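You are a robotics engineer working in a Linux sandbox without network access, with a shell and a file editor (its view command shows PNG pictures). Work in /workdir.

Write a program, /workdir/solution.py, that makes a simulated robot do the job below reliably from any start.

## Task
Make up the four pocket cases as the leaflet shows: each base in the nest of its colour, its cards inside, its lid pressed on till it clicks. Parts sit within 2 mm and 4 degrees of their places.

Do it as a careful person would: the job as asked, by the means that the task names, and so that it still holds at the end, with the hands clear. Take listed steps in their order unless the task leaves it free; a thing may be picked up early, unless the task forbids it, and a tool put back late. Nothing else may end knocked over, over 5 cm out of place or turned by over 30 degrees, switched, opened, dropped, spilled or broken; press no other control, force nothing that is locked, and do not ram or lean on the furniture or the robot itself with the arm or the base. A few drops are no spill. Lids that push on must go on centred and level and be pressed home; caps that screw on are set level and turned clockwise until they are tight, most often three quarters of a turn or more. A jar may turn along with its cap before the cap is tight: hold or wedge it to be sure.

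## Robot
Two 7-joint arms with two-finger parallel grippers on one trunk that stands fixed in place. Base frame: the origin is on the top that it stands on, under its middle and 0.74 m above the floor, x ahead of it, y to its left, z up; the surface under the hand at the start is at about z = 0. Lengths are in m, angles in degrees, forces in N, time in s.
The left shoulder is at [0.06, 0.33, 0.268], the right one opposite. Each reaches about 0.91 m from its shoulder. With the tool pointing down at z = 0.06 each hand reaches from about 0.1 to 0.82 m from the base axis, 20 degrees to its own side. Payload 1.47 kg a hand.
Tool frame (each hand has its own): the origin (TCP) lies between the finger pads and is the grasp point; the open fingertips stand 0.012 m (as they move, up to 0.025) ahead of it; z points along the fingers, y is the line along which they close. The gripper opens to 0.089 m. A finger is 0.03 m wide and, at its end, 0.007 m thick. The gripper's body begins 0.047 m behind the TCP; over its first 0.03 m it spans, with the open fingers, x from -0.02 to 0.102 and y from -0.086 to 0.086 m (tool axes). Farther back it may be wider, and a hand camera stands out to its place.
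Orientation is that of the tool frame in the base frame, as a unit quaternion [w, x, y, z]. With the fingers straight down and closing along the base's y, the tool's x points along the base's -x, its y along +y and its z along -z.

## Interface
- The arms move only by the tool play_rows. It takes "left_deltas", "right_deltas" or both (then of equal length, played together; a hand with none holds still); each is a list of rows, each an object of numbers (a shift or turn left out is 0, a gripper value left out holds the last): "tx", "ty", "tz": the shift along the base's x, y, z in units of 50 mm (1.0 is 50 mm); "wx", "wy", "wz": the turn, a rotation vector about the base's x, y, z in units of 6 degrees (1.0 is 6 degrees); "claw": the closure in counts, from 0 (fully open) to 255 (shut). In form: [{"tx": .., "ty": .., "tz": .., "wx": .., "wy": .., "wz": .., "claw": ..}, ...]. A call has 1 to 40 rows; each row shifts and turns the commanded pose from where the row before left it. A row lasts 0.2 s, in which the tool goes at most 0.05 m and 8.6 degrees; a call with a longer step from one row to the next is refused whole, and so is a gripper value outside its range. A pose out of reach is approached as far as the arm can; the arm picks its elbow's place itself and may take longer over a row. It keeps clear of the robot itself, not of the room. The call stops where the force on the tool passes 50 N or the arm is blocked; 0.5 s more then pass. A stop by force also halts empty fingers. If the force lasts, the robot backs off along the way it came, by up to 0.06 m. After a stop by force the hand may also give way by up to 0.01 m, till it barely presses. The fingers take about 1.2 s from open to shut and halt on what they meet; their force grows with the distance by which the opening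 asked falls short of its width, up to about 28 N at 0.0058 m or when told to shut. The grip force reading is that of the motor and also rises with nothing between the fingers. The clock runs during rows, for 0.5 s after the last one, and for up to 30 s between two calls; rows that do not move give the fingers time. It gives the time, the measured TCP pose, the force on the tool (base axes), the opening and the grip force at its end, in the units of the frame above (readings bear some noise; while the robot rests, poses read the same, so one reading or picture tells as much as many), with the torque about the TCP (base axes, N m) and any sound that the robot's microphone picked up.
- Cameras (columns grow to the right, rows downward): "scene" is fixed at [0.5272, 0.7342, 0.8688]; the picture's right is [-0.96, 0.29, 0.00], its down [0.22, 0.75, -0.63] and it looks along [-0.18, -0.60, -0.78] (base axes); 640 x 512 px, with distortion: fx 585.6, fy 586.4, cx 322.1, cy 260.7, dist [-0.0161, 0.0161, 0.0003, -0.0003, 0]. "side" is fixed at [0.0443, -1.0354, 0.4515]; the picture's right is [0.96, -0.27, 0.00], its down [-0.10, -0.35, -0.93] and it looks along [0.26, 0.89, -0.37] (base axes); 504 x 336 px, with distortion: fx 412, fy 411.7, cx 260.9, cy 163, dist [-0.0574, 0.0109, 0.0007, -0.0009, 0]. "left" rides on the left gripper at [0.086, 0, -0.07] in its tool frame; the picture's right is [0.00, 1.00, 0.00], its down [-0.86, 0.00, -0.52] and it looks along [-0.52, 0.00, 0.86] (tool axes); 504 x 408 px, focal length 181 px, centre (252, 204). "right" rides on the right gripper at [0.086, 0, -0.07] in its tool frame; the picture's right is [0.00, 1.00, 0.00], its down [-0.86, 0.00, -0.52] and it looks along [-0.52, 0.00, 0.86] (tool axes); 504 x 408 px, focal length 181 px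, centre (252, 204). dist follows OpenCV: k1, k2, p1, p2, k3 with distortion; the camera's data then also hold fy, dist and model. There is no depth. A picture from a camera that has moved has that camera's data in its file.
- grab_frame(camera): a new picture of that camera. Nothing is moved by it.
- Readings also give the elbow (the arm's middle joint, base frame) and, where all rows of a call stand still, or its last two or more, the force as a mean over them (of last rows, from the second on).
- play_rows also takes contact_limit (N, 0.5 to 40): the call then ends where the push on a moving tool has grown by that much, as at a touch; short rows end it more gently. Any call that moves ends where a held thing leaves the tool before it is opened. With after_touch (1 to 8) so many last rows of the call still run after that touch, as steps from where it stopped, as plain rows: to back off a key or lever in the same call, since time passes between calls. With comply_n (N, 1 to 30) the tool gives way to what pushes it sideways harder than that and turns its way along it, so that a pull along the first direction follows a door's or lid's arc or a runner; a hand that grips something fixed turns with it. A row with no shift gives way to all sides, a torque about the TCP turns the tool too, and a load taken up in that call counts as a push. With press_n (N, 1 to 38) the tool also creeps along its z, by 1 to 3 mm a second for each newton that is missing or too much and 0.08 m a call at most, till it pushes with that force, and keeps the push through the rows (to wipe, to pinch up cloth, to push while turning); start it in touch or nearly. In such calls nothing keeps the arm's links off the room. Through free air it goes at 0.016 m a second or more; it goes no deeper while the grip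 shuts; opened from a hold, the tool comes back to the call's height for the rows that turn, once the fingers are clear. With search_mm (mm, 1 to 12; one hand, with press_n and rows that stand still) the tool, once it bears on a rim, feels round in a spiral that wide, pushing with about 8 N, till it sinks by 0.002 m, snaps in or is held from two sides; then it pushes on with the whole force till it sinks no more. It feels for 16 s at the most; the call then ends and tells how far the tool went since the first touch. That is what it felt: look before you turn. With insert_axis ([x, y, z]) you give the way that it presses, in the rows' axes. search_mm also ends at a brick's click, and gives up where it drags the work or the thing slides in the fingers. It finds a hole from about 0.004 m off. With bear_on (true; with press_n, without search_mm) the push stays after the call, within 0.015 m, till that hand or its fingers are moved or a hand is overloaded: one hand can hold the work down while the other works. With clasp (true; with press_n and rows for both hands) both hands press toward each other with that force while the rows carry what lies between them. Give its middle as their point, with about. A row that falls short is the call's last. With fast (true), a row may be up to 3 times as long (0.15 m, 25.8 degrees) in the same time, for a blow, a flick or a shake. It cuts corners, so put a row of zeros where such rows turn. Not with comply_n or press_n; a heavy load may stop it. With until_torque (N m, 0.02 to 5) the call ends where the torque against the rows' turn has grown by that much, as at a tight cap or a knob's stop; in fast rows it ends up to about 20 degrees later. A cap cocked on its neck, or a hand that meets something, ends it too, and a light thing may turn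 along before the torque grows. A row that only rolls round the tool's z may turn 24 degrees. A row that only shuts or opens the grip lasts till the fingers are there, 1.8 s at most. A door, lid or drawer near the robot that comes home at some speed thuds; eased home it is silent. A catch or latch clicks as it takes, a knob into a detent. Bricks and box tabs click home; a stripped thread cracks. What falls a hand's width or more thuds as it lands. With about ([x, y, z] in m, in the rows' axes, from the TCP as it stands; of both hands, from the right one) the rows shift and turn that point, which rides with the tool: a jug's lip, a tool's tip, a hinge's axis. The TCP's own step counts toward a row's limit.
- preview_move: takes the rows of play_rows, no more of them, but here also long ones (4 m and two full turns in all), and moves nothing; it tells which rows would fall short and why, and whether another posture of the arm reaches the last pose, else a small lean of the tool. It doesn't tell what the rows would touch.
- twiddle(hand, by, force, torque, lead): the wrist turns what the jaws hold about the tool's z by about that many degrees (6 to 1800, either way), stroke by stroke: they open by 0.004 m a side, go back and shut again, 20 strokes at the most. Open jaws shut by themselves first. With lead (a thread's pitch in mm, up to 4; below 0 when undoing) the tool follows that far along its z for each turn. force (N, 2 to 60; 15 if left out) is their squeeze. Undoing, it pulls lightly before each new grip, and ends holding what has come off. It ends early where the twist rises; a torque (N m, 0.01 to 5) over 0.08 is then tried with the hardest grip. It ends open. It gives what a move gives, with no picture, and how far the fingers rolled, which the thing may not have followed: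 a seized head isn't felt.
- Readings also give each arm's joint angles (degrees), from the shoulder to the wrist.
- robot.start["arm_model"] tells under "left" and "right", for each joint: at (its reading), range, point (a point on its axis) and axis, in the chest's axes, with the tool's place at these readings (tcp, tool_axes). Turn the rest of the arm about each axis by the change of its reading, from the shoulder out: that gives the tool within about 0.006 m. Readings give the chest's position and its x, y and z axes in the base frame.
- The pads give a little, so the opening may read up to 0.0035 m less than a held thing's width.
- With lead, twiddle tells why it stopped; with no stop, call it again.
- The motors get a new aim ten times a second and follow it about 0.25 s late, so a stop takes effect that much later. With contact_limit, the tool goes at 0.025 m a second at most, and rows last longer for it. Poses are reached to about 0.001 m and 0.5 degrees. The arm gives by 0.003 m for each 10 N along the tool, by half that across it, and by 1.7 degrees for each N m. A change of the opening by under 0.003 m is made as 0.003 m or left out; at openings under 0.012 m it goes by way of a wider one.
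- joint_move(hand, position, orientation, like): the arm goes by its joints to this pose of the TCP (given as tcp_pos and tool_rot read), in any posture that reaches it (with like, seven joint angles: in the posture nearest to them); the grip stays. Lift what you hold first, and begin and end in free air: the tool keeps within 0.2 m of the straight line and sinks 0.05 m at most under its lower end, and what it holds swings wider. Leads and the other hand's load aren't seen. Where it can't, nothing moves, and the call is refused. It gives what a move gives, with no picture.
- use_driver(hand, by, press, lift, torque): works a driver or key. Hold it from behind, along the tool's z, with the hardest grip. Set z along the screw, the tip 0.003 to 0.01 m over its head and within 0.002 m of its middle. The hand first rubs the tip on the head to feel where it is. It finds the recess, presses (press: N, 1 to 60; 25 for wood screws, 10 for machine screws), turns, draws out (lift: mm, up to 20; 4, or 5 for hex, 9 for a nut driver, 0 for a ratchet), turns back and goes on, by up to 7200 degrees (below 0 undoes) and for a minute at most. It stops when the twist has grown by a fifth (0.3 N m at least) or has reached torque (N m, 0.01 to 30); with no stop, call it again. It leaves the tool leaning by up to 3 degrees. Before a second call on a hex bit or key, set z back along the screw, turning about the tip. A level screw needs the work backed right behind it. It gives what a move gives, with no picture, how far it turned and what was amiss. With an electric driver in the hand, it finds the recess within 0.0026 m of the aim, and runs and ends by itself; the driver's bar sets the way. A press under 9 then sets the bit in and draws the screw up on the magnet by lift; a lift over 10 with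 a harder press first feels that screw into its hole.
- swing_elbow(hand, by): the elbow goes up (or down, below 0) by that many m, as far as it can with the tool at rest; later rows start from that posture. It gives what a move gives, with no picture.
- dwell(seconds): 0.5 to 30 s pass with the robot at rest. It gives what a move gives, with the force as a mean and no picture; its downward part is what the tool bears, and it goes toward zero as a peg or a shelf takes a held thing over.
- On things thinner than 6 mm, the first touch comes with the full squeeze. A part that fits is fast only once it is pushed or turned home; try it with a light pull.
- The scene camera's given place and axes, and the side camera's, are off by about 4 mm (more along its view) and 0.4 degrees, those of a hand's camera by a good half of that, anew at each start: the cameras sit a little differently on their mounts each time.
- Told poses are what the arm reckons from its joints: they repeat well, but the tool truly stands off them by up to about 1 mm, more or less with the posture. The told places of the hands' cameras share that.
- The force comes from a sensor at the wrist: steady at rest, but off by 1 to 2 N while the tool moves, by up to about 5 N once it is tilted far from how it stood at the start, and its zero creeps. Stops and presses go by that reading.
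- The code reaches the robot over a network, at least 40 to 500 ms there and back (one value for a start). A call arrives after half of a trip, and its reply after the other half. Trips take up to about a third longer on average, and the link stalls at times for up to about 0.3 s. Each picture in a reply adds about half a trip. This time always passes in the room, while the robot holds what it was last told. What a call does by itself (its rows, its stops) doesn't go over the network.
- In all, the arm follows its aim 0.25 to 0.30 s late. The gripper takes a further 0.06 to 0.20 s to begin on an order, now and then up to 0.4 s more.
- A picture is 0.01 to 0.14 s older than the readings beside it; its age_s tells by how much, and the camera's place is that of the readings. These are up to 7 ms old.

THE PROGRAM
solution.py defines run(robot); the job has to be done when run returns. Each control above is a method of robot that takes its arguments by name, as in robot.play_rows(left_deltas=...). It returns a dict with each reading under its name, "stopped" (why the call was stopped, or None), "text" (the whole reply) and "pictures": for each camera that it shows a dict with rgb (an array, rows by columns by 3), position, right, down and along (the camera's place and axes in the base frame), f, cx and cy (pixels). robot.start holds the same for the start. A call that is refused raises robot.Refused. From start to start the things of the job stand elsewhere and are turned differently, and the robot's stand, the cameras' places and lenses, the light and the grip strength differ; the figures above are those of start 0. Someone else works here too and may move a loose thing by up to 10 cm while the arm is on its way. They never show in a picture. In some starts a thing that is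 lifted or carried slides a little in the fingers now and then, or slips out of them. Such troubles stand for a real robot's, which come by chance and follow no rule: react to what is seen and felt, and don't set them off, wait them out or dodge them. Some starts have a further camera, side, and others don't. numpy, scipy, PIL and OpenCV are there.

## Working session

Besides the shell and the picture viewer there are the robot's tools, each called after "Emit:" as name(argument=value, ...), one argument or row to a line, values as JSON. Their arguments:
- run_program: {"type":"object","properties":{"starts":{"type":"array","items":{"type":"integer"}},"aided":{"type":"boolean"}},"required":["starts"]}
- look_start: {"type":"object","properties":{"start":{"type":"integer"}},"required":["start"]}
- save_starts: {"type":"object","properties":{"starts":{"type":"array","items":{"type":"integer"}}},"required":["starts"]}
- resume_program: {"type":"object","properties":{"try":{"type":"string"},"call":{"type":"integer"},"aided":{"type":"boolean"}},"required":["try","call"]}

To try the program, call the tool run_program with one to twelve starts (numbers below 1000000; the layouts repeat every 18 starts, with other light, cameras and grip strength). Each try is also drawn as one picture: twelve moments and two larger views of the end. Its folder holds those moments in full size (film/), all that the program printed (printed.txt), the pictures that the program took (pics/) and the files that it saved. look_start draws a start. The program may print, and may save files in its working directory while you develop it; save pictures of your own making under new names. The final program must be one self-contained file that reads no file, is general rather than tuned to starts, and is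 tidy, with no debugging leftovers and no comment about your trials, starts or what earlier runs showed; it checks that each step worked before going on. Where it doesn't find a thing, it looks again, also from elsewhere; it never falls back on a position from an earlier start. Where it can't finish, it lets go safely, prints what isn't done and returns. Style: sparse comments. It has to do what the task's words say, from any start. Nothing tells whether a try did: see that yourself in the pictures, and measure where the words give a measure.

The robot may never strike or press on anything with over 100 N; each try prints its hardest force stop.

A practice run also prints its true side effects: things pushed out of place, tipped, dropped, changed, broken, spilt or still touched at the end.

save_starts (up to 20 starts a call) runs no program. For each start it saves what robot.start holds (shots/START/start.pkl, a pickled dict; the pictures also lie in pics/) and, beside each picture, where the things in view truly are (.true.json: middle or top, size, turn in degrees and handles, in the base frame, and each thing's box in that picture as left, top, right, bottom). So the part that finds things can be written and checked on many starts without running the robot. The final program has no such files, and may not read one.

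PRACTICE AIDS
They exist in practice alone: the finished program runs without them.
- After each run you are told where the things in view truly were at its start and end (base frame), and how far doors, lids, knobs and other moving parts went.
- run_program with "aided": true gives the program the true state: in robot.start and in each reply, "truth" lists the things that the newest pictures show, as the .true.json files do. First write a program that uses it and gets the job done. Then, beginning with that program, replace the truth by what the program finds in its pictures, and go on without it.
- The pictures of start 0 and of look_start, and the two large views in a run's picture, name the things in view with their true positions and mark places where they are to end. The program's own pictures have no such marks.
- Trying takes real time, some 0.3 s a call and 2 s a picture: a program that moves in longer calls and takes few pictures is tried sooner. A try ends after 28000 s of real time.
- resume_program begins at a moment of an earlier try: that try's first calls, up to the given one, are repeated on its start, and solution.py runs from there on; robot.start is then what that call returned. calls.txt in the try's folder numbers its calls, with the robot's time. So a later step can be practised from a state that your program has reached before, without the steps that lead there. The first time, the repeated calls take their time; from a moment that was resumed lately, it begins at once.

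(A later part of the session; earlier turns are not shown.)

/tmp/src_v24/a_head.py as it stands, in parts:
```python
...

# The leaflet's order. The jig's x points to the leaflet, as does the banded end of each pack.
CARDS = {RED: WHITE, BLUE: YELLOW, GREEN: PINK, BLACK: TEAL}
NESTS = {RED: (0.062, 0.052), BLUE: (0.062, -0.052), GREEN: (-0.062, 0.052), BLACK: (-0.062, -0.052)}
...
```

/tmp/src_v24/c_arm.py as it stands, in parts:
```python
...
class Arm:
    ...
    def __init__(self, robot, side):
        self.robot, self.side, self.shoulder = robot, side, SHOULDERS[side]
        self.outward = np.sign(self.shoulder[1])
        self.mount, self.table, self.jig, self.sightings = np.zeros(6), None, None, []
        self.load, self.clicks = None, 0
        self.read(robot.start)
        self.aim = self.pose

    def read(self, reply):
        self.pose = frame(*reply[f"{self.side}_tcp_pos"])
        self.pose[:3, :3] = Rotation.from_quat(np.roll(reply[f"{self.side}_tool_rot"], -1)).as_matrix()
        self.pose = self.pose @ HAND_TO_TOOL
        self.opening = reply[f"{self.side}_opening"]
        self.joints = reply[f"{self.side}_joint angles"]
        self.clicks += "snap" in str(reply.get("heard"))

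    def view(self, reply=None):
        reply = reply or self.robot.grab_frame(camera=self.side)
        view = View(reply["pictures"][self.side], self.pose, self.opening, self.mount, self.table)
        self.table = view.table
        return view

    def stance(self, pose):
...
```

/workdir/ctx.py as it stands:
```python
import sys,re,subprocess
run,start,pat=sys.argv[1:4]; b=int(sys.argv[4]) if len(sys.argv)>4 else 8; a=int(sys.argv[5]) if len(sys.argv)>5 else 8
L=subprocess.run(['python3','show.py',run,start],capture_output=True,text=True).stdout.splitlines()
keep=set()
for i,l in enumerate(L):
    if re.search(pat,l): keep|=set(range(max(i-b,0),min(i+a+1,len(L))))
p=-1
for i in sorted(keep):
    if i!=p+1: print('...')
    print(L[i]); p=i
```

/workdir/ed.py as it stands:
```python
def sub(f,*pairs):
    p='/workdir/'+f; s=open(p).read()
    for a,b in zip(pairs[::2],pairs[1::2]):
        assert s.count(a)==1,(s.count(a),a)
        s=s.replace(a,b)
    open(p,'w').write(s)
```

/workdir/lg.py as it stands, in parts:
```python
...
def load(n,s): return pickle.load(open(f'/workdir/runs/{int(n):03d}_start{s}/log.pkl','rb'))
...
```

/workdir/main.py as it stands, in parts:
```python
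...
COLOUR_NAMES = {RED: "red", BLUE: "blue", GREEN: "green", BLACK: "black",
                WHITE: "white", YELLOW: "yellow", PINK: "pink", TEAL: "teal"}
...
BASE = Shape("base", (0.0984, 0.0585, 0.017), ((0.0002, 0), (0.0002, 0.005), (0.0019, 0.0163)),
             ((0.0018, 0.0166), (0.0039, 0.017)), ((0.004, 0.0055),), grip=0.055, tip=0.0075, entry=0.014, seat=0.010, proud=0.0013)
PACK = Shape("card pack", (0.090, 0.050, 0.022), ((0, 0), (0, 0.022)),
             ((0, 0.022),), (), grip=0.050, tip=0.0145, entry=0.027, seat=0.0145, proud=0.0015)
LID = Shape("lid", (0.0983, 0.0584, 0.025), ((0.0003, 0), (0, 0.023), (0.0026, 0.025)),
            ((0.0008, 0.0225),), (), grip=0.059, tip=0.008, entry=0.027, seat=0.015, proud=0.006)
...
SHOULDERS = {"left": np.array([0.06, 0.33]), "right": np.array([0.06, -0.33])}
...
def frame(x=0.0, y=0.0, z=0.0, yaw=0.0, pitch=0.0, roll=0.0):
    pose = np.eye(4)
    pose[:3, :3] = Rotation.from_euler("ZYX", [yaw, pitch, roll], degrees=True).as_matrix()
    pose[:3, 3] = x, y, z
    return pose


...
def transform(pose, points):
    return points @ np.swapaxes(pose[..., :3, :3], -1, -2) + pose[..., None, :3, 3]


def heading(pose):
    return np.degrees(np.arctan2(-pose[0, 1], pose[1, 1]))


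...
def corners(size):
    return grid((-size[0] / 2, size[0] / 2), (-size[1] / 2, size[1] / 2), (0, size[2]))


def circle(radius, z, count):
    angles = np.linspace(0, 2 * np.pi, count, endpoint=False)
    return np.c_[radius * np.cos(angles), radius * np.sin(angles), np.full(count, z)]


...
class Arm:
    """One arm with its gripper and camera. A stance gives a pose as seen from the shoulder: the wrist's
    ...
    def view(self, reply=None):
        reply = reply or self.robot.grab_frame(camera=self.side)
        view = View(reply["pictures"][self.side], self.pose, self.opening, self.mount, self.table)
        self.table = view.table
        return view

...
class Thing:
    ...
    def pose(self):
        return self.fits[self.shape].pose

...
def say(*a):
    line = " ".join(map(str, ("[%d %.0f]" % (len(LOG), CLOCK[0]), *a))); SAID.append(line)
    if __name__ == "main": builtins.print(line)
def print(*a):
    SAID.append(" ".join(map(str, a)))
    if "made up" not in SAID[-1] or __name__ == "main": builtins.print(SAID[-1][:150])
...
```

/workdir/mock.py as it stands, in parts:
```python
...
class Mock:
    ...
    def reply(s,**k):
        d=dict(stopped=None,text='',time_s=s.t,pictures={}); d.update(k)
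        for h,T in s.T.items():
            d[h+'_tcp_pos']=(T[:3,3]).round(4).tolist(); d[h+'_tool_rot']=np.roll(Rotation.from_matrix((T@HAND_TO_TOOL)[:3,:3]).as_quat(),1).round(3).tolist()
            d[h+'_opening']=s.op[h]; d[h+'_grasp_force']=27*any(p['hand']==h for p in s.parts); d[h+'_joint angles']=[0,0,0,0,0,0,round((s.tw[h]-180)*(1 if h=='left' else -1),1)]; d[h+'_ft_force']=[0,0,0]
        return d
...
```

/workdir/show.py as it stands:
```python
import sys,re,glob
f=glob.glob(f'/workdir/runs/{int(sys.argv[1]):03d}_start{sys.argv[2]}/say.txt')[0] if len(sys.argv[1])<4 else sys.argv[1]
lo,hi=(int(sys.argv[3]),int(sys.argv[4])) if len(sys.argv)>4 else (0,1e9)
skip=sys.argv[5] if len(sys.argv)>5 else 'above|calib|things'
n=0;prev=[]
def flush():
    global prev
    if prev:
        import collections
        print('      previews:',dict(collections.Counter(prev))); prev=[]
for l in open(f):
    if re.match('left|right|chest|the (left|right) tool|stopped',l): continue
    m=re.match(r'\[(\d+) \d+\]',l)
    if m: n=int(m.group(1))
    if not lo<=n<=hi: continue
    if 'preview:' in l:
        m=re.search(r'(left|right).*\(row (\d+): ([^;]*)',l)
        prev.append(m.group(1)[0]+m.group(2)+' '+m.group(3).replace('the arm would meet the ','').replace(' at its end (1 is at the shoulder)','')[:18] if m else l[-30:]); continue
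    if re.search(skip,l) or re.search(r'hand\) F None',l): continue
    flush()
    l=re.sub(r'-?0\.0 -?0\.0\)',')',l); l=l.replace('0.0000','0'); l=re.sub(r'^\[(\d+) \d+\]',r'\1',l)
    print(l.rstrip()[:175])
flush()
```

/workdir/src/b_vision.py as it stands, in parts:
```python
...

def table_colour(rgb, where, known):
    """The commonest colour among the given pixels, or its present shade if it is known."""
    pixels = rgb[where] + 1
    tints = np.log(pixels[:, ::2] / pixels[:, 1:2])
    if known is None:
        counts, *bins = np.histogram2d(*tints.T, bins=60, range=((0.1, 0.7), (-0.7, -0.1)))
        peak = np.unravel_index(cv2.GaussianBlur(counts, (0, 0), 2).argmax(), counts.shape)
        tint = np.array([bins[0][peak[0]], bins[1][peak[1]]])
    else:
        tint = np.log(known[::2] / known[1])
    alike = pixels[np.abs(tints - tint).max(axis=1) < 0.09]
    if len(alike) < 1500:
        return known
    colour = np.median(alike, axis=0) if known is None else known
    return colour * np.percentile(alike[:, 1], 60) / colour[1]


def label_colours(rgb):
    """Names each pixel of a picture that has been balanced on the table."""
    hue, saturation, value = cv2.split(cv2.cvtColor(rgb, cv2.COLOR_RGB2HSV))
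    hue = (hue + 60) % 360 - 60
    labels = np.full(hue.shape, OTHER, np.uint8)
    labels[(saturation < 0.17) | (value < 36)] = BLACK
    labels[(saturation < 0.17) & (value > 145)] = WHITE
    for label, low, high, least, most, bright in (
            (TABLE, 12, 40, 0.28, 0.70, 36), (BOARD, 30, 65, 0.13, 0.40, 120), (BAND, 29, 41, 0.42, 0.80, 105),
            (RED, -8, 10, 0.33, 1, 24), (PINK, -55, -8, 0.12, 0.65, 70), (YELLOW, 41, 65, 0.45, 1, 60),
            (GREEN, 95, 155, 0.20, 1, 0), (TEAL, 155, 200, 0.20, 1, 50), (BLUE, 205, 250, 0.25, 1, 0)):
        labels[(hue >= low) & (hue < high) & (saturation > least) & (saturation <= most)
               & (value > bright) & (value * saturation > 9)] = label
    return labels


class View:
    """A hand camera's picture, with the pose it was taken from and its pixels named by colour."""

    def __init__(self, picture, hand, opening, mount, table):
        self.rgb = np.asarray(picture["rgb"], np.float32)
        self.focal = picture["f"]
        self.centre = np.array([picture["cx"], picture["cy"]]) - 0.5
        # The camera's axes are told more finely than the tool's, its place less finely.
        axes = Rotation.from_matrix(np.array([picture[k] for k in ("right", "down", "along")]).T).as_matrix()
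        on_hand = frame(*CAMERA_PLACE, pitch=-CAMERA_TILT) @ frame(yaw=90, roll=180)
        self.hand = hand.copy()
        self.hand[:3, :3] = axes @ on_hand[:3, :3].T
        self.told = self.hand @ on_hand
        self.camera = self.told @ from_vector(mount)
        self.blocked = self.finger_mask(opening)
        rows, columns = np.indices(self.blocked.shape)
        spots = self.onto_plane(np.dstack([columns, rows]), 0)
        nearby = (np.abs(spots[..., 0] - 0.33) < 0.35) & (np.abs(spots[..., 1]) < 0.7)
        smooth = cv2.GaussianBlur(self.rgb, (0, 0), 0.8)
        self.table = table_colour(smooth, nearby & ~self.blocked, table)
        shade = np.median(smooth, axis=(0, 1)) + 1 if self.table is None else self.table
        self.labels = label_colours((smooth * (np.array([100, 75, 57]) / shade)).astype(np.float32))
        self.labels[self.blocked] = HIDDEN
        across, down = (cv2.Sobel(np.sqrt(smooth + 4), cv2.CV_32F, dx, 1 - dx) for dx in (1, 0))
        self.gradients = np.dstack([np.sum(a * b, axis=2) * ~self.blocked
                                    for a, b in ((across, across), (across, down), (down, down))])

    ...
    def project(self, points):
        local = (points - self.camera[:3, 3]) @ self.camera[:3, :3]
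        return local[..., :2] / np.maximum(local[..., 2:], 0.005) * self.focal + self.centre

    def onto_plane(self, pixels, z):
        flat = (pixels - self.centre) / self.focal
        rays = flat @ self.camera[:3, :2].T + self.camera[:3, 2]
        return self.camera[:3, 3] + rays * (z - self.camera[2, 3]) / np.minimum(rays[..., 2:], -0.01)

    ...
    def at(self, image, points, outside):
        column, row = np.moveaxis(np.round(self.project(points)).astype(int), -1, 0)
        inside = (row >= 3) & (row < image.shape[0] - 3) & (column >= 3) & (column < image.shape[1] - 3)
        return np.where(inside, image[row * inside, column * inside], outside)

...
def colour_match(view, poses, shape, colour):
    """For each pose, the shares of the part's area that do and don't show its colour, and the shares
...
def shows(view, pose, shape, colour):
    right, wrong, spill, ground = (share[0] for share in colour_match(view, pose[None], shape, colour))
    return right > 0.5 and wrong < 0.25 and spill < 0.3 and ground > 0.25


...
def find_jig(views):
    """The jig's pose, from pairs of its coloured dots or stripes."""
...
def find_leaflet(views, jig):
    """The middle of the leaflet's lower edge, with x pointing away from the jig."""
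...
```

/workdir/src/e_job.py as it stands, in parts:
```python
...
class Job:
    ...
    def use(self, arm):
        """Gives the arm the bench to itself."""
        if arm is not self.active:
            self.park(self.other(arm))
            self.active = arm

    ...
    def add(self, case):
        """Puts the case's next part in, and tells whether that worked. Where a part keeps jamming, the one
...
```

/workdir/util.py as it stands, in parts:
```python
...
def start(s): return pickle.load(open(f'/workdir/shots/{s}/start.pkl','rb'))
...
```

Emit:
save_starts(
  starts=[2020,2021,2022,2023,2024,2025,2026,2027,2028,2029,2030,2031,2032,2033,2034,2035,2036,2037,2038,2039],
)

```text
shots/2020: start.pkl, pics/000_scene.true.json, pics/000_right.true.json, pics/000_left.true.json, pics/000_side.true.json
shots/2021: start.pkl, pics/000_scene.true.json, pics/000_right.true.json, pics/000_left.true.json, pics/000_side.true.json
shots/2022: start.pkl, pics/000_scene.true.json, pics/000_right.true.json, pics/000_left.true.json, pics/000_side.true.json
shots/2023: start.pkl, pics/000_scene.true.json, pics/000_right.true.json, pics/000_left.true.json, pics/000_side.true.json
shots/2024: start.pkl, pics/000_scene.true.json, pics/000_right.true.json, pics/000_left.true.json, pics/000_side.true.json
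shots/2025: start.pkl, pics/000_scene.true.json, pics/000_right.true.json, pics/000_left.true.json, pics/000_side.true.json
shots/2026: start.pkl, pics/000_scene.true.json, pics/000_right.true.json, pics/000_left.true.json, pics/000_side.true.json
shots/2027: start.pkl, pics/000_scene.true.json, pics/000_right.true.json, pics/000_left.true.json, pics/000_side.true.json
shots/2028: start.pkl, pics/000_scene.true.json, pics/000_right.true.json, pics/000_left.true.json, pics/000_side.true.json
shots/2029: start.pkl, pics/000_scene.true.json, pics/000_right.true.json, pics/000_left.true.json, pics/000_side.true.json
shots/2030: start.pkl, pics/000_scene.true.json, pics/000_right.true.json, pics/000_left.true.json, pics/000_side.true.json
shots/2031: start.pkl, pics/000_scene.true.json, pics/000_right.true.json, pics/000_left.true.json, pics/000_side.true.json
shots/2032: start.pkl, pics/000_scene.true.json, pics/000_right.true.json, pics/000_left.true.json, pics/000_side.true.json
shots/2033: start.pkl, pics/000_scene.true.json, pics/000_right.true.json, pics/000_left.true.json, pics/000_side.true.json
shots/2034: start.pkl, pics/000_scene.true.json, pics/000_right.true.json, pics/000_left.true.json, pics/000_side.true.json
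shots/2035: start.pkl, pics/000_scene.true.json, pics/000_right.true.json, pics/000_left.true.json, pics/000_side.true.json
shots/2036: start.pkl, pics/000_scene.true.json, pics/000_right.true.json, pics/000_left.true.json, pics/000_side.true.json
shots/2037: start.pkl, pics/000_scene.true.json, pics/000_right.true.json, pics/000_left.true.json, pics/000_side.true.json
shots/2038: start.pkl, pics/000_scene.true.json, pics/000_right.true.json, pics/000_left.true.json, pics/000_side.true.json
shots/2039: start.pkl, pics/000_scene.true.json, pics/000_right.true.json, pics/000_left.true.json, pics/000_side.true.json
```

Emit:
save_starts(
  starts=[2040,2041,2042,2043,2044,2045,2046,2047,2048,2049,2050,2051,2052,2053,2054,2055,2056,2057,2058,2059],
)

```text
shots/2040: start.pkl, pics/000_scene.true.json, pics/000_right.true.json, pics/000_left.true.json, pics/000_side.true.json
shots/2041: start.pkl, pics/000_scene.true.json, pics/000_right.true.json, pics/000_left.true.json, pics/000_side.true.json
shots/2042: start.pkl, pics/000_scene.true.json, pics/000_right.true.json, pics/000_left.true.json, pics/000_side.true.json
shots/2043: start.pkl, pics/000_scene.true.json, pics/000_right.true.json, pics/000_left.true.json, pics/000_side.true.json
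shots/2044: start.pkl, pics/000_scene.true.json, pics/000_right.true.json, pics/000_left.true.json, pics/000_side.true.json
shots/2045: start.pkl, pics/000_scene.true.json, pics/000_right.true.json, pics/000_left.true.json, pics/000_side.true.json
shots/2046: start.pkl, pics/000_scene.true.json, pics/000_right.true.json, pics/000_left.true.json, pics/000_side.true.json
shots/2047: start.pkl, pics/000_scene.true.json, pics/000_right.true.json, pics/000_left.true.json, pics/000_side.true.json
shots/2048: start.pkl, pics/000_scene.true.json, pics/000_right.true.json, pics/000_left.true.json, pics/000_side.true.json
shots/2049: start.pkl, pics/000_scene.true.json, pics/000_right.true.json, pics/000_left.true.json, pics/000_side.true.json
shots/2050: start.pkl, pics/000_scene.true.json, pics/000_right.true.json, pics/000_left.true.json, pics/000_side.true.json
shots/2051: start.pkl, pics/000_scene.true.json, pics/000_right.true.json, pics/000_left.true.json, pics/000_side.true.json
shots/2052: start.pkl, pics/000_scene.true.json, pics/000_right.true.json, pics/000_left.true.json, pics/000_side.true.json
shots/2053: start.pkl, pics/000_scene.true.json, pics/000_right.true.json, pics/000_left.true.json, pics/000_side.true.json
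shots/2054: start.pkl, pics/000_scene.true.json, pics/000_right.true.json, pics/000_left.true.json, pics/000_side.true.json
shots/2055: start.pkl, pics/000_scene.true.json, pics/000_right.true.json, pics/000_left.true.json, pics/000_side.true.json
shots/2056: start.pkl, pics/000_scene.true.json, pics/000_right.true.json, pics/000_left.true.json, pics/000_side.true.json
shots/2057: start.pkl, pics/000_scene.true.json, pics/000_right.true.json, pics/000_left.true.json, pics/000_side.true.json
shots/2058: start.pkl, pics/000_scene.true.json, pics/000_right.true.json, pics/000_left.true.json, pics/000_side.true.json
shots/2059: start.pkl, pics/000_scene.true.json, pics/000_right.true.json, pics/000_left.true.json, pics/000_side.true.json
```

Emit:
save_starts(
  starts=[2060,2061,2062,2063,2064,2065,2066,2067,2068,2069,2070,2071,2072,2073,2074,2075,2076,2077,2078,2079],
)

```text
shots/2060: start.pkl, pics/000_scene.true.json, pics/000_right.true.json, pics/000_left.true.json, pics/000_side.true.json
shots/2061: start.pkl, pics/000_scene.true.json, pics/000_right.true.json, pics/000_left.true.json, pics/000_side.true.json
shots/2062: start.pkl, pics/000_scene.true.json, pics/000_right.true.json, pics/000_left.true.json, pics/000_side.true.json
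shots/2063: start.pkl, pics/000_scene.true.json, pics/000_right.true.json, pics/000_left.true.json, pics/000_side.true.json
shots/2064: start.pkl, pics/000_scene.true.json, pics/000_right.true.json, pics/000_left.true.json, pics/000_side.true.json
shots/2065: start.pkl, pics/000_scene.true.json, pics/000_right.true.json, pics/000_left.true.json, pics/000_side.true.json
shots/2066: start.pkl, pics/000_scene.true.json, pics/000_right.true.json, pics/000_left.true.json, pics/000_side.true.json
shots/2067: start.pkl, pics/000_scene.true.json, pics/000_right.true.json, pics/000_left.true.json, pics/000_side.true.json
shots/2068: start.pkl, pics/000_scene.true.json, pics/000_right.true.json, pics/000_left.true.json, pics/000_side.true.json
shots/2069: start.pkl, pics/000_scene.true.json, pics/000_right.true.json, pics/000_left.true.json, pics/000_side.true.json
shots/2070: start.pkl, pics/000_scene.true.json, pics/000_right.true.json, pics/000_left.true.json, pics/000_side.true.json
shots/2071: start.pkl, pics/000_scene.true.json, pics/000_right.true.json, pics/000_left.true.json, pics/000_side.true.json
shots/2072: start.pkl, pics/000_scene.true.json, pics/000_right.true.json, pics/000_left.true.json, pics/000_side.true.json
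shots/2073: start.pkl, pics/000_scene.true.json, pics/000_right.true.json, pics/000_left.true.json, pics/000_side.true.json
shots/2074: start.pkl, pics/000_scene.true.json, pics/000_right.true.json, pics/000_left.true.json, pics/000_side.true.json
shots/2075: start.pkl, pics/000_scene.true.json, pics/000_right.true.json, pics/000_left.true.json, pics/000_side.true.json
shots/2076: start.pkl, pics/000_scene.true.json, pics/000_right.true.json, pics/000_left.true.json, pics/000_side.true.json
shots/2077: start.pkl, pics/000_scene.true.json, pics/000_right.true.json, pics/000_left.true.json, pics/000_side.true.json
shots/2078: start.pkl, pics/000_scene.true.json, pics/000_right.true.json, pics/000_left.true.json, pics/000_side.true.json
shots/2079: start.pkl, pics/000_scene.true.json, pics/000_right.true.json, pics/000_left.true.json, pics/000_side.true.json
```

Emit:
save_starts(
  starts=[2080,2081,2082,2083,2084,2085,2086,2087,2088,2089,2090,2091,2092,2093,2094,2095,2096,2097,2098,2099],
)

```text
shots/2080: start.pkl, pics/000_scene.true.json, pics/000_right.true.json, pics/000_left.true.json, pics/000_side.true.json
shots/2081: start.pkl, pics/000_scene.true.json, pics/000_right.true.json, pics/000_left.true.json, pics/000_side.true.json
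shots/2082: start.pkl, pics/000_scene.true.json, pics/000_right.true.json, pics/000_left.true.json, pics/000_side.true.json
shots/2083: start.pkl, pics/000_scene.true.json, pics/000_right.true.json, pics/000_left.true.json, pics/000_side.true.json
shots/2084: start.pkl, pics/000_scene.true.json, pics/000_right.true.json, pics/000_left.true.json, pics/000_side.true.json
shots/2085: start.pkl, pics/000_scene.true.json, pics/000_right.true.json, pics/000_left.true.json, pics/000_side.true.json
shots/2086: start.pkl, pics/000_scene.true.json, pics/000_right.true.json, pics/000_left.true.json, pics/000_side.true.json
shots/2087: start.pkl, pics/000_scene.true.json, pics/000_right.true.json, pics/000_left.true.json, pics/000_side.true.json
shots/2088: start.pkl, pics/000_scene.true.json, pics/000_right.true.json, pics/000_left.true.json, pics/000_side.true.json
shots/2089: start.pkl, pics/000_scene.true.json, pics/000_right.true.json, pics/000_left.true.json, pics/000_side.true.json
shots/2090: start.pkl, pics/000_scene.true.json, pics/000_right.true.json, pics/000_left.true.json, pics/000_side.true.json
shots/2091: start.pkl, pics/000_scene.true.json, pics/000_right.true.json, pics/000_left.true.json, pics/000_side.true.json
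shots/2092: start.pkl, pics/000_scene.true.json, pics/000_right.true.json, pics/000_left.true.json, pics/000_side.true.json
shots/2093: start.pkl, pics/000_scene.true.json, pics/000_right.true.json, pics/000_left.true.json, pics/000_side.true.json
shots/2094: start.pkl, pics/000_scene.true.json, pics/000_right.true.json, pics/000_left.true.json, pics/000_side.true.json
shots/2095: start.pkl, pics/000_scene.true.json, pics/000_right.true.json, pics/000_left.true.json, pics/000_side.true.json
shots/2096: start.pkl, pics/000_scene.true.json, pics/000_right.true.json, pics/000_left.true.json, pics/000_side.true.json
shots/2097: start.pkl, pics/000_scene.true.json, pics/000_right.true.json, pics/000_left.true.json, pics/000_side.true.json
shots/2098: start.pkl, pics/000_scene.true.json, pics/000_right.true.json, pics/000_left.true.json, pics/000_side.true.json
shots/2099: start.pkl, pics/000_scene.true.json, pics/000_right.true.json, pics/000_left.true.json, pics/000_side.true.json
```

```bash
cd /workdir; python3 - <<'EOF'
import json
t=json.load(open('shots/2000/pics/000_right.true.json')); print(str(t)[:900])
EOF
grep -l . runs/0[12]*/say.txt | wc -l; ls runs/*/log.pkl | wc -l
```

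```text
{'time_s': 0.0, 'things': [{'name': 'red pocket case base', 'centre': [0.114, -0.072, 0.009], 'size': [0.059, 0.099, 0.017], 'yaw': -3.0, 'tilt': 0, 'foot_top_z': [0.0, 0.017]}, {'name': 'white card pack', 'centre': [0.372, 0.347, 0.011], 'size': [0.05, 0.09, 0.022], 'yaw': -94.0, 'tilt': 0, 'foot_top_z': [0.0, 0.022], 'box': [459, 126, 504, 173]}, {'name': 'blue pocket case base', 'centre': [0.215, 0.229, 0.009], 'size': [0.059, 0.099, 0.017], 'yaw': 88.0, 'tilt': 0, 'foot_top_z': [0.0, 0.017], 'box': [443, 16, 504, 92]}, {'name': 'yellow card pack', 'centre': [0.311, -0.297, 0.011], 'size': [0.05, 0.09, 0.022], 'yaw': -111.0, 'tilt': 0, 'foot_top_z': [0.0, 0.022], 'box': [163, 88, 200, 147]}, {'name': 'green pocket case base', 'centre': [0.42, 0.225, 0.009], 'size': [0.059, 0.099, 0.017], 'yaw': -122.0, 'tilt': 0, 'foot_top_z': [0.0, 0.017], 'box': [391, 145, 450, 194]}, {'name': 'pink
113
105
```

```bash
cd /workdir; cat > q.py <<'EOF'
from lg import *
import json
S={}
for f in glob.glob('shots/*/start.pkl'): S[int(f.split('/')[1])]=pickle.load(open(f,'rb'))
for f in sorted(glob.glob('runs/02[2-6]*/log.pkl')):
    s=int(f.split('start')[1].split('/')[0])
    if s not in S: S[s]=pickle.load(open(f,'rb'))[0]
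for s,st in S.items():
    st['pictures']={k:st['pictures'][k] for k in('left','right')}
pickle.dump(S,open('starts.pkl','wb')); print(len(S))
EOF
time python3 q.py
cat > q2.py <<'EOF'
from lg import *
from scipy.ndimage import maximum_filter
S=pickle.load(open('starts.pkl','rb'))
class R: pass
rows=[]
for s,st in S.items():
    r=R(); r.start=st
    for side in SHOULDERS:
        v=Arm(r,side).view(st)
        rr,cc=np.indices(v.blocked.shape); spots=v.onto_plane(np.dstack([cc,rr]),0)
        near=(np.abs(spots[...,0]-.33)<.35)&(np.abs(spots[...,1])<.7)&~v.blocked
        px=cv2.GaussianBlur(v.rgb,(0,0),.8)[near]+1; t=np.log(px[:,::2]/px[:,1:2])
        H,bx,by=np.histogram2d(*t.T,bins=90,range=((-.1,.8),(-.8,.1))); G=cv2.GaussianBlur(H,(0,0),2)
        pk=np.argwhere((G==maximum_filter(G,9))&(G>.05*G.max())); pk=sorted(pk,key=lambda p:-G[tuple(p)])[:3]
        P=[]
        for p in pk:
            c=np.array([bx[p[0]],by[p[1]]]); m=np.abs(t-c).max(1)<.09; P.append((*c,G[tuple(p)]/G.max(),m.mean(),np.median(px[m,1])))
        rows.append((s,side,np.log(v.table[::2]/v.table[1]),P))
pickle.dump(rows,open('q2.pkl','wb'))
import matplotlib; matplotlib.use('Agg'); import matplotlib.pyplot as plt
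EOF
OMP_NUM_THREADS=1 python3 q2.py 2>&1 | tail -1
cat > q3.py <<'EOF'
from lg import *
rows=pickle.load(open('q2.pkl','rb'))
im=np.full((900,1500,3),255,'u1')
for s,side,c,P in rows:
    for k,(a,b,h,m,g) in enumerate(P):
        cv2.circle(im,(int((a+.1)*1000),int(-(b-.1)*1000)),int(2+8*m),[(0,0,255),(255,0,0),(0,160,0)][k],1)
        cv2.circle(im,(int(920+g*2.3),int((a-b+.1)*700)),int(2+8*m),[(0,0,255),(255,0,0),(0,160,0)][k],1)
    cv2.drawMarker(im,(int((c[0]+.1)*1000),int(-(c[1]-.1)*1000)),(0,0,0),0,4)
for x in range(0,900,100): cv2.line(im,(x,0),(x,900),(220,220,220)); cv2.line(im,(0,x),(900,x),(220,220,220)); cv2.putText(im,'%.1f'%(x/1000-.1),(x,890),0,.4,(0,0,0)); cv2.putText(im,'%.1f'%(.1-x/1000),(0,x),0,.4,(0,0,0))
cv2.imwrite('a.png',im)
EOF
python3 q3.py
```

```text
184
ModuleNotFoundError: No module named 'matplotlib'
real	0m6.763s
user	0m2.136s
sys	0m3.855s
```

View /workdir/a.png

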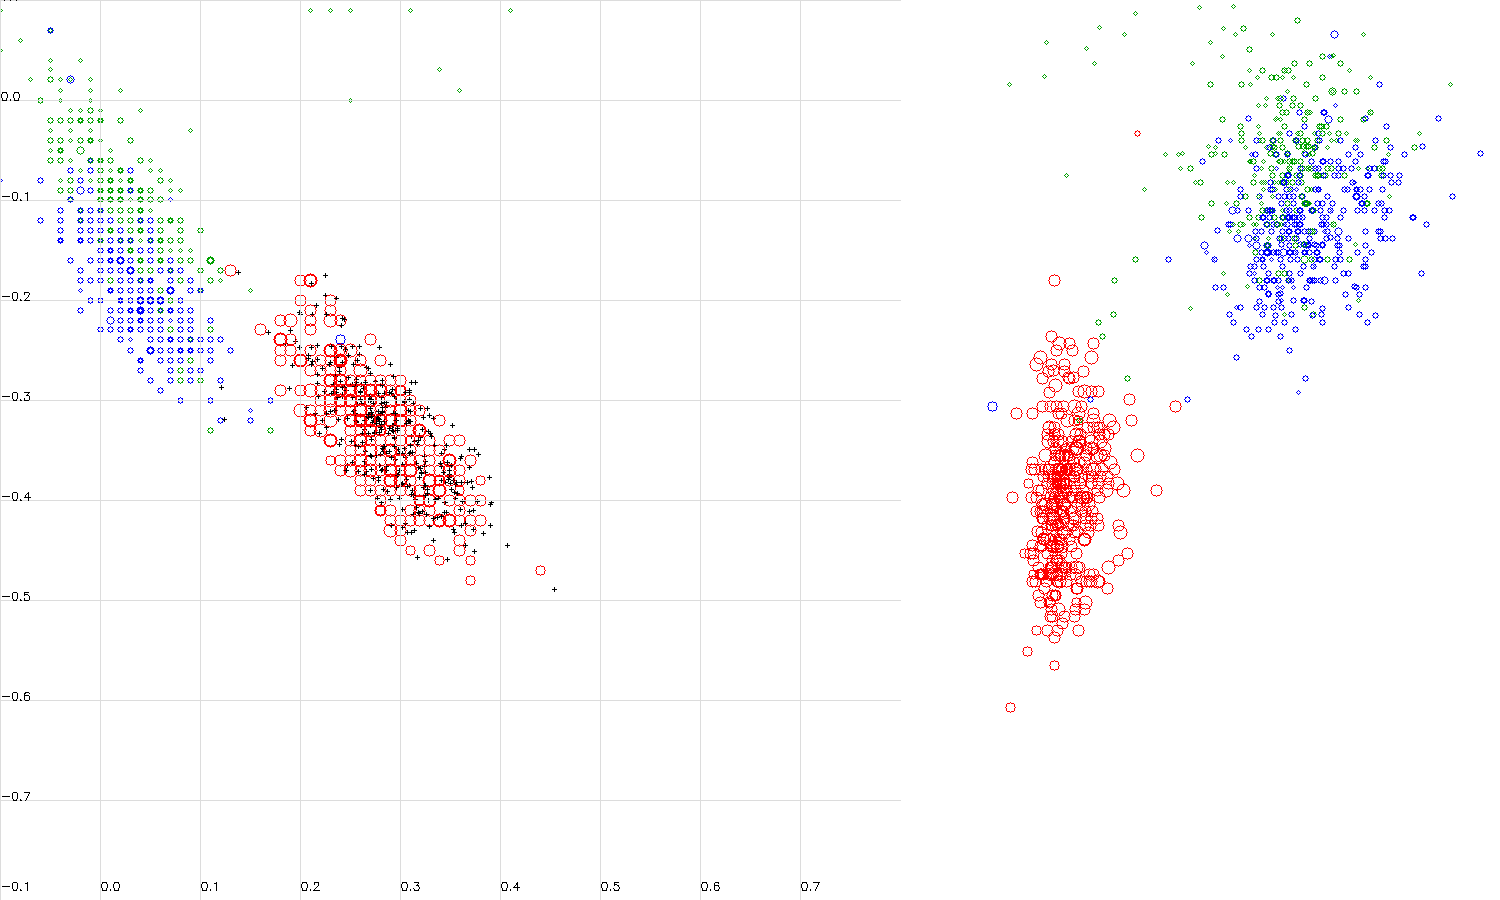

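```bash
cd /workdir; grep -n "\.table\b\|table_colour\|View(" src/*.py mock.py | cut -c1-170; cat > p.py <<'EOF'
from ed import sub
s=open('src/b_vision.py').read()
old=s[s.index('def table_colour'):s.index('def label_colours')]
sub('src/b_vision.py',old,'''class Balance:
    """The table's colour to one camera: the commonest tint of its pictures so far, at the present brightness."""

    BINS = np.linspace(-1, 1, 201)

    def __init__(self):
        self.counts, self.table = 0, np.array(TABLE_COLOUR, float)

    def apply(self, rgb, where):
        pixels = rgb[where] + 1
        tints = np.log(pixels[:, ::2] / pixels[:, 1:2])
        self.counts += np.histogram2d(*tints.T, bins=(self.BINS, self.BINS))[0]
        peak = np.unravel_index(cv2.GaussianBlur(self.counts, (0, 0), 4).argmax(), self.counts.shape)
        red, blue = self.BINS[list(peak)] + 0.005
        alike = pixels[np.abs(tints - (red, blue)).max(axis=1) < 0.09]
        if len(alike) > 1500:
            self.table = np.exp([red, 0, blue]) * np.percentile(alike[:, 1], 60)
        return (rgb * (TABLE_COLOUR / self.table)).astype(np.float32)


''',
'def __init__(self, picture, hand, opening, mount, table):','def __init__(self, picture, hand, opening, mount, balance):',
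'''        self.table = table_colour(smooth, nearby & ~self.blocked, table)
        shade = np.median(smooth, axis=(0, 1)) + 1 if self.table is None else self.table
        self.labels = label_colours((smooth * (np.array([100, 75, 57]) / shade)).astype(np.float32))
''','''        self.labels = label_colours(balance.apply(smooth, nearby & ~self.blocked))
''')
sub('src/a_head.py','''
# The leaflet's order.''','''TABLE_COLOUR = (100, 75, 57)

# The leaflet's order.''')
sub('src/c_arm.py','self.mount, self.table, self.jig, self.sightings = np.zeros(6), None, None, []','self.mount, self.balance, self.jig, self.sightings = np.zeros(6), Balance(), None, []',
'''        view = View(reply["pictures"][self.side], self.pose, self.opening, self.mount, self.table)
        self.table = view.table
        return view
''','''        return View(reply["pictures"][self.side], self.pose, self.opening, self.mount, self.balance)
''')
EOF
python3 p.py; python3 build.py; cat > q.py <<'EOF'
from lg import *
from scipy.ndimage import maximum_filter
S=pickle.load(open('starts.pkl','rb')); old={(s,side):c for s,side,c,P in pickle.load(open('q2.pkl','rb'))}
class R: pass
out=[]
for s,st in S.items():
    r=R(); r.start=st
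    for side in SHOULDERS:
        a=Arm(r,side); a.view(st); b=a.balance; t=np.log(b.table[::2]/b.table[1])
        G=cv2.GaussianBlur(b.counts,(0,0),4); pk=np.sort(G[(G==maximum_filter(G,9))])[::-1]
        out.append((pk[1]/pk[0],s,side,t.round(2),(t-old[s,side]).round(3)))
out.sort(key=lambda o:-o[0])
for o in out[:8]: print(o)
d=np.array([o[4] for o in out]); print(np.percentile(d,[1,10,50,90,99],axis=0))
EOF
OMP_NUM_THREADS=1 python3 q.py
```

```text
src/b_vision.py:4:def table_colour(rgb, where, known):
src/b_vision.py:56:        self.table = table_colour(smooth, nearby & ~self.blocked, table)
src/b_vision.py:57:        shade = np.median(smooth, axis=(0, 1)) + 1 if self.table is None else self.table
src/c_arm.py:93:        self.mount, self.table, self.jig, self.sightings = np.zeros(6), None, None, []
src/c_arm.py:108:        view = View(reply["pictures"][self.side], self.pose, self.opening, self.mount, self.table)
src/c_arm.py:109:        self.table = view.table
(0.6293242785811946, 2010, 'left', array([ 0.25, -0.25]), array([-0.004,  0.002]))
(0.6249457469143561, 2012, 'left', array([ 0.35, -0.38]), array([-0.009,  0.007]))
(0.6027769181955037, 85, 'left', array([ 0.28, -0.32]), array([ 0.003, -0.001]))
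(0.594773531352918, 293959, 'right', array([ 0.38, -0.45]), array([ 0.253, -0.167]))
(0.5867626604586865, 31, 'left', array([ 0.31, -0.29]), array([-0.004, -0.002]))
(0.5779166659381075, 2083, 'left', array([ 0.4 , -0.38]), array([ 0.006, -0.007]))
(0.5730404717558358, 2011, 'left', array([ 0.27, -0.32]), array([-0.006,  0.002]))
(0.5724273002633724, 2074, 'left', array([ 0.32, -0.44]), array([-0.002,  0.012]))
[[-0.012   -0.008  ]
 [-0.009   -0.003  ]
 [-0.004    0.002  ]
 [ 0.001    0.008  ]
 [ 0.006    0.01333]]
```

```bash
cd /workdir; cat > q.py <<'EOF'
from lg import *
import json,collections
S=pickle.load(open('starts.pkl','rb')); NAME={v:k for k,v in COLOUR_NAMES.items()}
class R: pass
out=[]
for n,s in enumerate(sorted(S)):
    if n%2!=int(sys.argv[1]): continue
    st=S[s]; r=R(); r.start=st; arms=[Arm(r,side) for side in SHOULDERS]; V=[a.view(st) for a in arms]
    jig=find_jig(V); leaf=None if jig is None else find_leaflet(V,jig)
    rec=dict(s=s,jig=jig,leaf=leaf,parts=[])
    if os.path.exists(f'shots/{s}'):
        for a,v in zip(arms,V):
            for t in json.load(open(f'shots/{s}/pics/000_{a.side}.true.json'))['things']:
                w=t['name'].split()
                if w[0] not in NAME or 'pocket' in w[-1]: continue
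                shape={'base':BASE,'pack':PACK,'lid':LID}[w[-1]]; pose=frame(*t['centre'][:2],0,t['yaw']+90)
                pts=transform(pose,corners(np.add(shape.size,(.02,.02,0))))
                if v.at(v.blocked,pts,True).any() or np.linalg.norm(pose[:3,3]-v.camera[:3,3])>.5: continue
                m=np.array(colour_match(v,pose[None],shape,NAME[w[0]]))[:,0]
                rec['parts'].append((a.side,t['name'],m,shows(v,pose,shape,NAME[w[0]]),v.project(pose[:3,3])))
    out.append(rec)
pickle.dump(out,open(f'q_{sys.argv[1]}.pkl','wb'))
EOF
export OMP_NUM_THREADS=1; time (python3 q.py 0 & python3 q.py 1; wait); cat > q3.py <<'EOF'
from lg import *
import collections
O=pickle.load(open('q_0.pkl','rb'))+pickle.load(open('q_1.pkl','rb'))
print('no jig',[o['s'] for o in O if o['jig'] is None],'no leaf',[o['s'] for o in O if o['leaf'] is None])
by=collections.defaultdict(list)
for o in O:
    if o['leaf'] is not None: by[o['s']%18].append((o['s'],np.r_[o['jig'][:2,3]*1000,heading(o['jig']),o['leaf'][:2,3]*1000,heading(o['leaf'])]))
for l,x in sorted(by.items()):
    m=np.median([a for _,a in x],0)
    for s,a in x:
        if (np.abs(a-m)>(8,8,2,20,45,4)).any(): print('off',l,s,(a-m).round())
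C=collections.defaultdict(list)
for o in O:
    for side,name,m,ok,px in o['parts']:
        C[name].append((m[0],ok))
        if not ok: print(o['s'],side,name,m.round(2),px.round())
for k,v in C.items(): v=np.array(v); print(k,len(v),np.percentile(v[:,0],[0,5,50]).round(2),v[:,1].mean().round(3))
EOF
python3 q3.py
```

```text
no jig [] no leaf []
off 7 2023 [  5. -10.   0.   1.   3.   1.]
off 17 2015 [ 4.  9.  0.  6.  2. -0.]
0 right yellow card pack [1.   0.   0.4  0.57] [330. 134.]
24 left black pocket case base [0.77 0.23 0.3  0.7 ] [ 76. 161.]
26 right yellow card pack [0.9  0.1  0.3  0.63] [164.  84.]
28 right yellow card pack [0.98 0.02 0.3  0.67] [242. 143.]
2002 right yellow card pack [0.92 0.08 0.37 0.57] [211. 172.]
2002 right black pocket case base [0.74 0.26 0.   1.  ] [288. 180.]
2012 right yellow card pack [0.9  0.1  0.4  0.57] [286. 187.]
2012 right red pocket case lid [0.98 0.02 0.43 0.53] [240.  88.]
2016 right yellow card pack [0.9  0.1  0.57 0.3 ] [265. 185.]
2020 right yellow card pack [0.98 0.02 0.47 0.53] [260. 170.]
2030 right yellow card pack [0.92 0.08 0.3  0.6 ] [277. 189.]
2034 left yellow card pack [0.98 0.02 0.47 0.53] [134. 139.]
2034 left teal card pack [0.7  0.3  0.23 0.6 ] [349.  74.]
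2040 right red pocket case lid [0.81 0.16 0.3  0.7 ] [ 73. 154.]
2044 right black pocket case base [0.74 0.26 0.2  0.8 ] [338. 156.]
2048 right yellow card pack [0.9  0.1  0.3  0.63] [285. 193.]
2052 left yellow card pack [1.  0.  0.4 0.5] [103. 149.]
2062 right yellow card pack [1.   0.   0.37 0.6 ] [253. 186.]
2066 left white card pack [0.62 0.26 0.   0.83] [394. 155.]
2066 right yellow card pack [0.9  0.1  0.37 0.57] [245. 196.]
2070 left teal card pack [0.9  0.08 0.43 0.5 ] [300.  58.]
2070 left blue pocket case lid [0.95 0.   0.4  0.5 ] [289. 140.]
2070 right yellow card pack [0.9  0.1  0.43 0.57] [299. 186.]
2072 left teal card pack [0.9  0.06 0.4  0.57] [333.  56.]
2072 right yellow card pack [0.9  0.1  0.43 0.53] [181.  76.]
2080 right yellow card pack [0.96 0.04 0.33 0.53] [261. 158.]
2096 right yellow card pack [0.9 0.1 0.3 0.6] [147.  82.]
2098 right yellow card pack [0.9  0.1  0.37 0.57] [236. 155.]
1 right red pocket case base [0.82 0.13 0.3  0.7 ] [237.  92.]
15 left green pocket case base [0.77 0.16 0.3  0.6 ] [275.  94.]
23 left green pocket case base [0.73 0.23 0.3  0.7 ] [293. 118.]
25 right yellow card pack [0.94 0.06 0.37 0.6 ] [226.  82.]
35 left green pocket case lid [0.94 0.03 0.3  0.5 ] [371.  63.]
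35 right pink card pack [0.66 0.34 0.   0.73] [393. 171.]
2017 left teal card pack [0.7  0.2  0.4  0.57] [313. 111.]
2023 left teal card pack [0.88 0.06 0.43 0.5 ] [ 84. 141.]
2031 right yellow card pack [0.98 0.02 0.4  0.6 ] [348. 125.]
2035 right red pocket case base [0.65 0.26 0.1  0.7 ] [284.  65.]
2035 right black pocket case base [0.77 0.23 0.33 0.67] [305. 144.]
2037 left black pocket case base [0.73 0.27 0.17 0.83] [107. 163.]
2039 right red pocket case lid [0.82 0.16 0.3  0.7 ] [414. 109.]
2053 right black pocket case base [0.73 0.27 0.03 0.97] [307. 148.]
2055 right black pocket case base [0.73 0.27 0.   1.  ] [268. 164.]
2087 right pink card pack [0.72 0.28 0.03 0.57] [376. 161.]
2099 right yellow card pack [0.9  0.1  0.4  0.53] [158. 106.]
yellow card pack 87 [0.78 0.9  0.92] 0.759
teal card pack 30 [0.7  0.71 0.89] 0.833
blue pocket case lid 60 [0.76 0.82 0.95] 0.983
black pocket case lid 82 [0.77 0.79 0.9 ] 1.0
white card pack 86 [0.62 0.74 0.9 ] 0.988
green pocket case base 107 [0.73 0.77 0.89] 0.981
black pocket case base 143 [0.55 0.76 0.85] 0.951
red pocket case base 46 [0.65 0.76 0.93] 0.957
pink card pack 40 [0.66 0.72 0.9 ] 0.95
red pocket case lid 43 [0.81 0.85 0.98] 0.93
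green pocket case lid 12 [0.82 0.85 0.95] 0.917
blue pocket case base 15 [0.84 0.85 0.92] 1.0
real	0m38.588s
user	1m8.645s
sys	0m3.068s
```

```bash
cd /workdir; python3 - <<'EOF'
import glob,re
R=[]
for f in glob.glob('runs/02[2-6]*/say.txt'):
    ev=[(float(m[1]),m[2]) for m in re.finditer(r'\[\d+ (\d+)\] == (.*)',open(f).read())]
    i=0
    while i<len(ev):
        j=i
        while j<len(ev) and ev[j][1].split()[-1]==ev[i][1].split()[-1] and ev[j][1]==ev[i][1]: j+=1
        if j<len(ev): R.append((ev[j][0]-ev[i][0],j-i,ev[i][1],f[5:-8]))
        i=j
R.sort(reverse=True)
for r in R[:12]: print(r)
EOF
python3 ctx.py 26 61347 "go in" 18 9 | cut -c1-130; python3 ctx.py 26 641627 "go in" 18 9 | cut -c1-130; python3 ctx.py 26 291056 "go in" 18 9 | cut -c1-130
```

```text
(6262.0, 12, 'card pack blue', '026_start293959')
(1093.0, 11, 'lid black', '026_start293959')
(340.0, 12, 'card pack black', '025_start938222')
(323.0, 10, 'base black', '025_start301502')
(223.0, 4, 'lid green', '022_start87')
(177.0, 4, 'base blue', '026_start293959')
(168.0, 5, 'base blue', '022_start85')
(161.0, 5, 'base red', '026_start438761')
(159.0, 4, 'base red', '025_start814673')
(137.0, 4, 'card pack black', '023_start98')
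(129.0, 3, 'base blue', '025_start814673')
(119.0, 5, 'card pack blue', '025_start875217')
...
90 plan left (0.4142 0.3491 0.0001 | 161.8 ) grip (0.0 0.0 29.3 | 0.0 ) 0.075 turn 180 ev -2.7 w 2.5 [  3.09   0.35 158.73]
96   in hand 0.0549 (0.4 0.1 0.7 | -0.3 ) sup 0.92 sc 0.67
98   hover jig (-0.2 0.7 0.3 | 0.1 ) part (0.0 -0.0 0.0 | -0.0 ) [0.92 0.86]
100   down [0. 0.] (-0.4 0.5 2.4 | -0.2 -0.2 -0.1)
101   down [1.2 0. ] (0.4 -0.0 2.3 | -0.2 -0.1 -0.2)
102   down [-1.2  0. ] (-0.4 0.3 5.7 | -0.2 -0.1 -0.1)
103   down [0.6 1. ] (0.5 1.0 7.0 | -0.1 -0.1 -0.1)
104   down [-0.6 -1. ] (-1.8 -0.7 6.5 | -0.1 0.2 0.0)
105   down [-0.6  1. ] (-0.5 1.0 6.7 | -0.1 )
106   down [ 0.6 -1. ] (-0.3 -0.2 2.7 | -0.1 -0.0 0.1)
107   down [2.4 0. ] (0.6 -0.7 4.9 | -0.3 0.1 0.1)
108   down [1.7 1.7] (-0.0 0.9 6.1 | -0.4 0.1 0.1)
109   down [0.  2.4] (-2.1 2.0 7.1 | 0.0 -0.0 0.1)
110   down [-1.7  1.7] (-3.4 1.2 6.9 | 0.0 -0.0 0.1)
111   down [-2.4  0. ] (-4.8 -0.5 6.6 | 0.0 0.1 0.1)
112   down [-1.7 -1.7] (-3.5 -2.6 6.8 | 0.0 )
113   down [-0.  -2.4] (-2.0 -3.3 6.7 | 0.0 )
114   down [ 1.7 -1.7] (-0.8 -1.9 6.7 | 0.0 -0.0 0.1)
green base: it didn't go in
115 == base green
119   set down (0.3014 0.3309 0.0027 | -179.8 )
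123 plan left (0.3014 0.3294 -0.0001 | -179.4 ) grip (0.0 0.0 29.3 | 0.0 ) 0.075 turn 180 ev -7.6 w 4.0 [ -0.14   0.24 180.72]
128   felt 0.0088
135   in hand 0.0549 (0.6 -0.1 0.2 | -0.0 -0.1 0.1) sup 0.91 sc 0.69
137   hover jig (-0.0 0.5 0.2 | 0.1 ) part (0.0 0.1 -0.1 | -0.0 ) [0.91 0.86]
139   down [0. 0.] (-0.5 0.2 3.2 | -0.1 0.0 0.1)
140   down [1.2 0. ] (0.5 0.1 -0.7 | -0.1 0.0 0.1)
143 == card pack black
...
119 plan right (0.3923 -0.4765 0.0001 | -1.9 ) grip (0.0 0.0 29.3 | 180.0 ) 0.075 turn 0 ev -3.1 w 1.0 [-23.8    0.36 201.92]
127   in hand 0.0547 (-0.3 -0.2 -0.4 | -0.1 0.2 -0.1) sup 0.67 sc 0.58
129   hover jig (0.3 -0.5 -0.0 | -0.0 ) part (0.7 -0.2 0.3 | -0.1 0.1 0.0) [0.58 0.42]
131   down [0. 0.] (-0.3 -0.3 9.6 | -0.2 )
132   down [1.2 0. ] (1.2 -0.6 10.7 | -0.2 -0.1 0.0)
133   down [-1.2  0. ] (-1.3 -0.1 9.4 | -0.2 0.0 0.2)
134   down [0.6 1. ] (-0.3 0.8 6.5 | 0.0 0.1 0.0)
135   down [-0.6 -1. ] (-0.2 -0.2 8.2 | 0.2 0.1 0.0)
136   down [-0.6  1. ] (-0.2 -0.2 9.0 | 0.2 0.1 0.2)
137   down [ 0.6 -1. ] (-0.4 -2.4 11.0 | 0.0 )
138   down [2.4 0. ] (1.7 -1.5 11.1 | 0.0 )
139   down [1.7 1.7] (1.3 0.6 10.9 | 0.0 )
140   down [0.  2.4] (-0.4 0.8 6.5 | 0.0 )
141   down [-1.7  1.7] (-1.2 0.3 6.4 | 0.0 )
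142   down [-2.4  0. ] (-1.5 -0.4 7.3 | 0.2 -0.1 0.2)
143   down [-1.7 -1.7] (-1.6 -0.5 8.2 | 0.0 -0.3 0.6)
144   down [-0.  -2.4] (-1.4 -0.4 8.4 | 0.0 -0.1 0.4)
145   down [ 1.7 -1.7] (-2.0 -1.9 10.4 | 0.0 -0.2 -0.3)
black base: it didn't go in
146 == base black
150   set down (0.3022 -0.4494 0.0067 | -0.0 -0.1 -0.0)
154 plan right (0.3015 -0.4493 0.0001 | -0.2 ) grip (0.0 0.0 29.3 | 180.0 ) 0.075 turn 0 ev -8.5 w 4.4 [-26.3    0.27 206.09]
159   felt 0.0091
166   in hand 0.0547 (-0.2 -0.3 0.3 | -0.2 0.1 0.1) sup 0.75 sc 0.65
168   hover jig (0.2 -0.6 0.1 | 0.0 ) part (-0.0 -0.0 0.0 | -0.0 ) [0.76 0.7 ]
170   down [0. 0.] (-0.7 -0.1 -0.0 | -0.0 -0.1 -0.2)
173 == card pack green
174 plan right (0.1027 -0.4691 -0.0001 | -44.2 ) grip (16.8 -0.0 29.7 | 180.0 -15.0 0.0) 0.066 turn None ev 0.0 w 4.3 [-62.76   0.
...
303 plan right (0.5809 -0.5438 0.0001 | 171.8 ) grip (0.0 0.0 29.0 | 0.0 ) 0.074 turn 180 ev 1.3 w 1.9 [-22.31   0.56 194.14]
309   in hand 0.0597 (1.4 0.1 -0.2 | -0.2 -0.1 0.0) sup 0.54 sc 0.52
311   hover jig (-0.1 0.3 -0.1 | -0.0 ) part (-0.7 -0.1 0.2 | 0.0 -0.1 0.0) [0.54 0.69]
313   down [0. 0.] (-0.9 0.5 21.4 | 0.1 0.1 0.0)
314   down [1.2 0. ] (0.4 -0.1 21.5 | 0.1 0.1 0.0)
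315   down [-1.2  0. ] (-2.0 0.1 21.7 | 0.1 0.1 0.0)
316   down [0.6 1. ] (-0.5 1.3 21.3 | 0.1 0.3 0.0)
317   down [-0.6 -1. ] (-1.4 -0.9 21.3 | 0.1 0.4 0.0)
318   down [-0.6  1. ] (-1.4 1.3 21.5 | 0.1 0.4 0.0)
319   down [ 0.6 -1. ] (-0.1 -0.5 21.0 | 0.1 0.4 0.0)
320   down [2.4 0. ] (1.8 -0.0 21.1 | 0.1 0.4 0.0)
321   down [1.7 1.7] (0.7 1.8 21.4 | 0.1 0.3 0.0)
322   down [0.  2.4] (-0.3 2.7 21.2 | 0.1 0.4 -0.1)
323   down [-1.7  1.7] (-2.8 1.8 20.7 | 0.1 0.3 0.0)
324   down [-2.4  0. ] (-3.5 0.0 11.0 | 0.1 0.4 0.0)
325   down [-1.7 -1.7] (-1.7 -1.0 11.9 | 0.1 0.2 0.0)
326   down [-0.  -2.4] (-0.6 -2.4 21.1 | -0.1 0.7 0.0)
327   down [ 1.7 -1.7] (1.3 -1.4 21.6 | -0.1 )
black lid: it didn't go in
328 == lid black
332   set down (0.2996 -0.3302 0.0006 | 179.9 )
336 plan right (0.2994 -0.3302 -0 | -180.0 ) grip (0.0 0.0 29.0 | 0.0 ) 0.074 turn 180 ev 3.5 w 4.4 [ -0.04   0.24 180.08]
341   felt 0.0253
348   in hand 0.0591 (-0.2 0.1 -0.4 | -0.2 0.1 -0.0) sup 0.62 sc 0.54
350   hover jig (0.1 -0.4 0.1 | -0.0 ) part (4.2 -0.1 0.1 | 0.0 ) [0.62 0.82]
352   down [0. 0.] (-0.6 -0.4 0.8 | 0.0 )
358     right stopped in row 12 (right hand) F snap [ 0.2938 -0.2017  0.064 ] [-0.6, -0.4, 2.6]
358   pressed (-1.0 -0.1 -0.3 | 0.1 -0.1 -0.0) 1
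```

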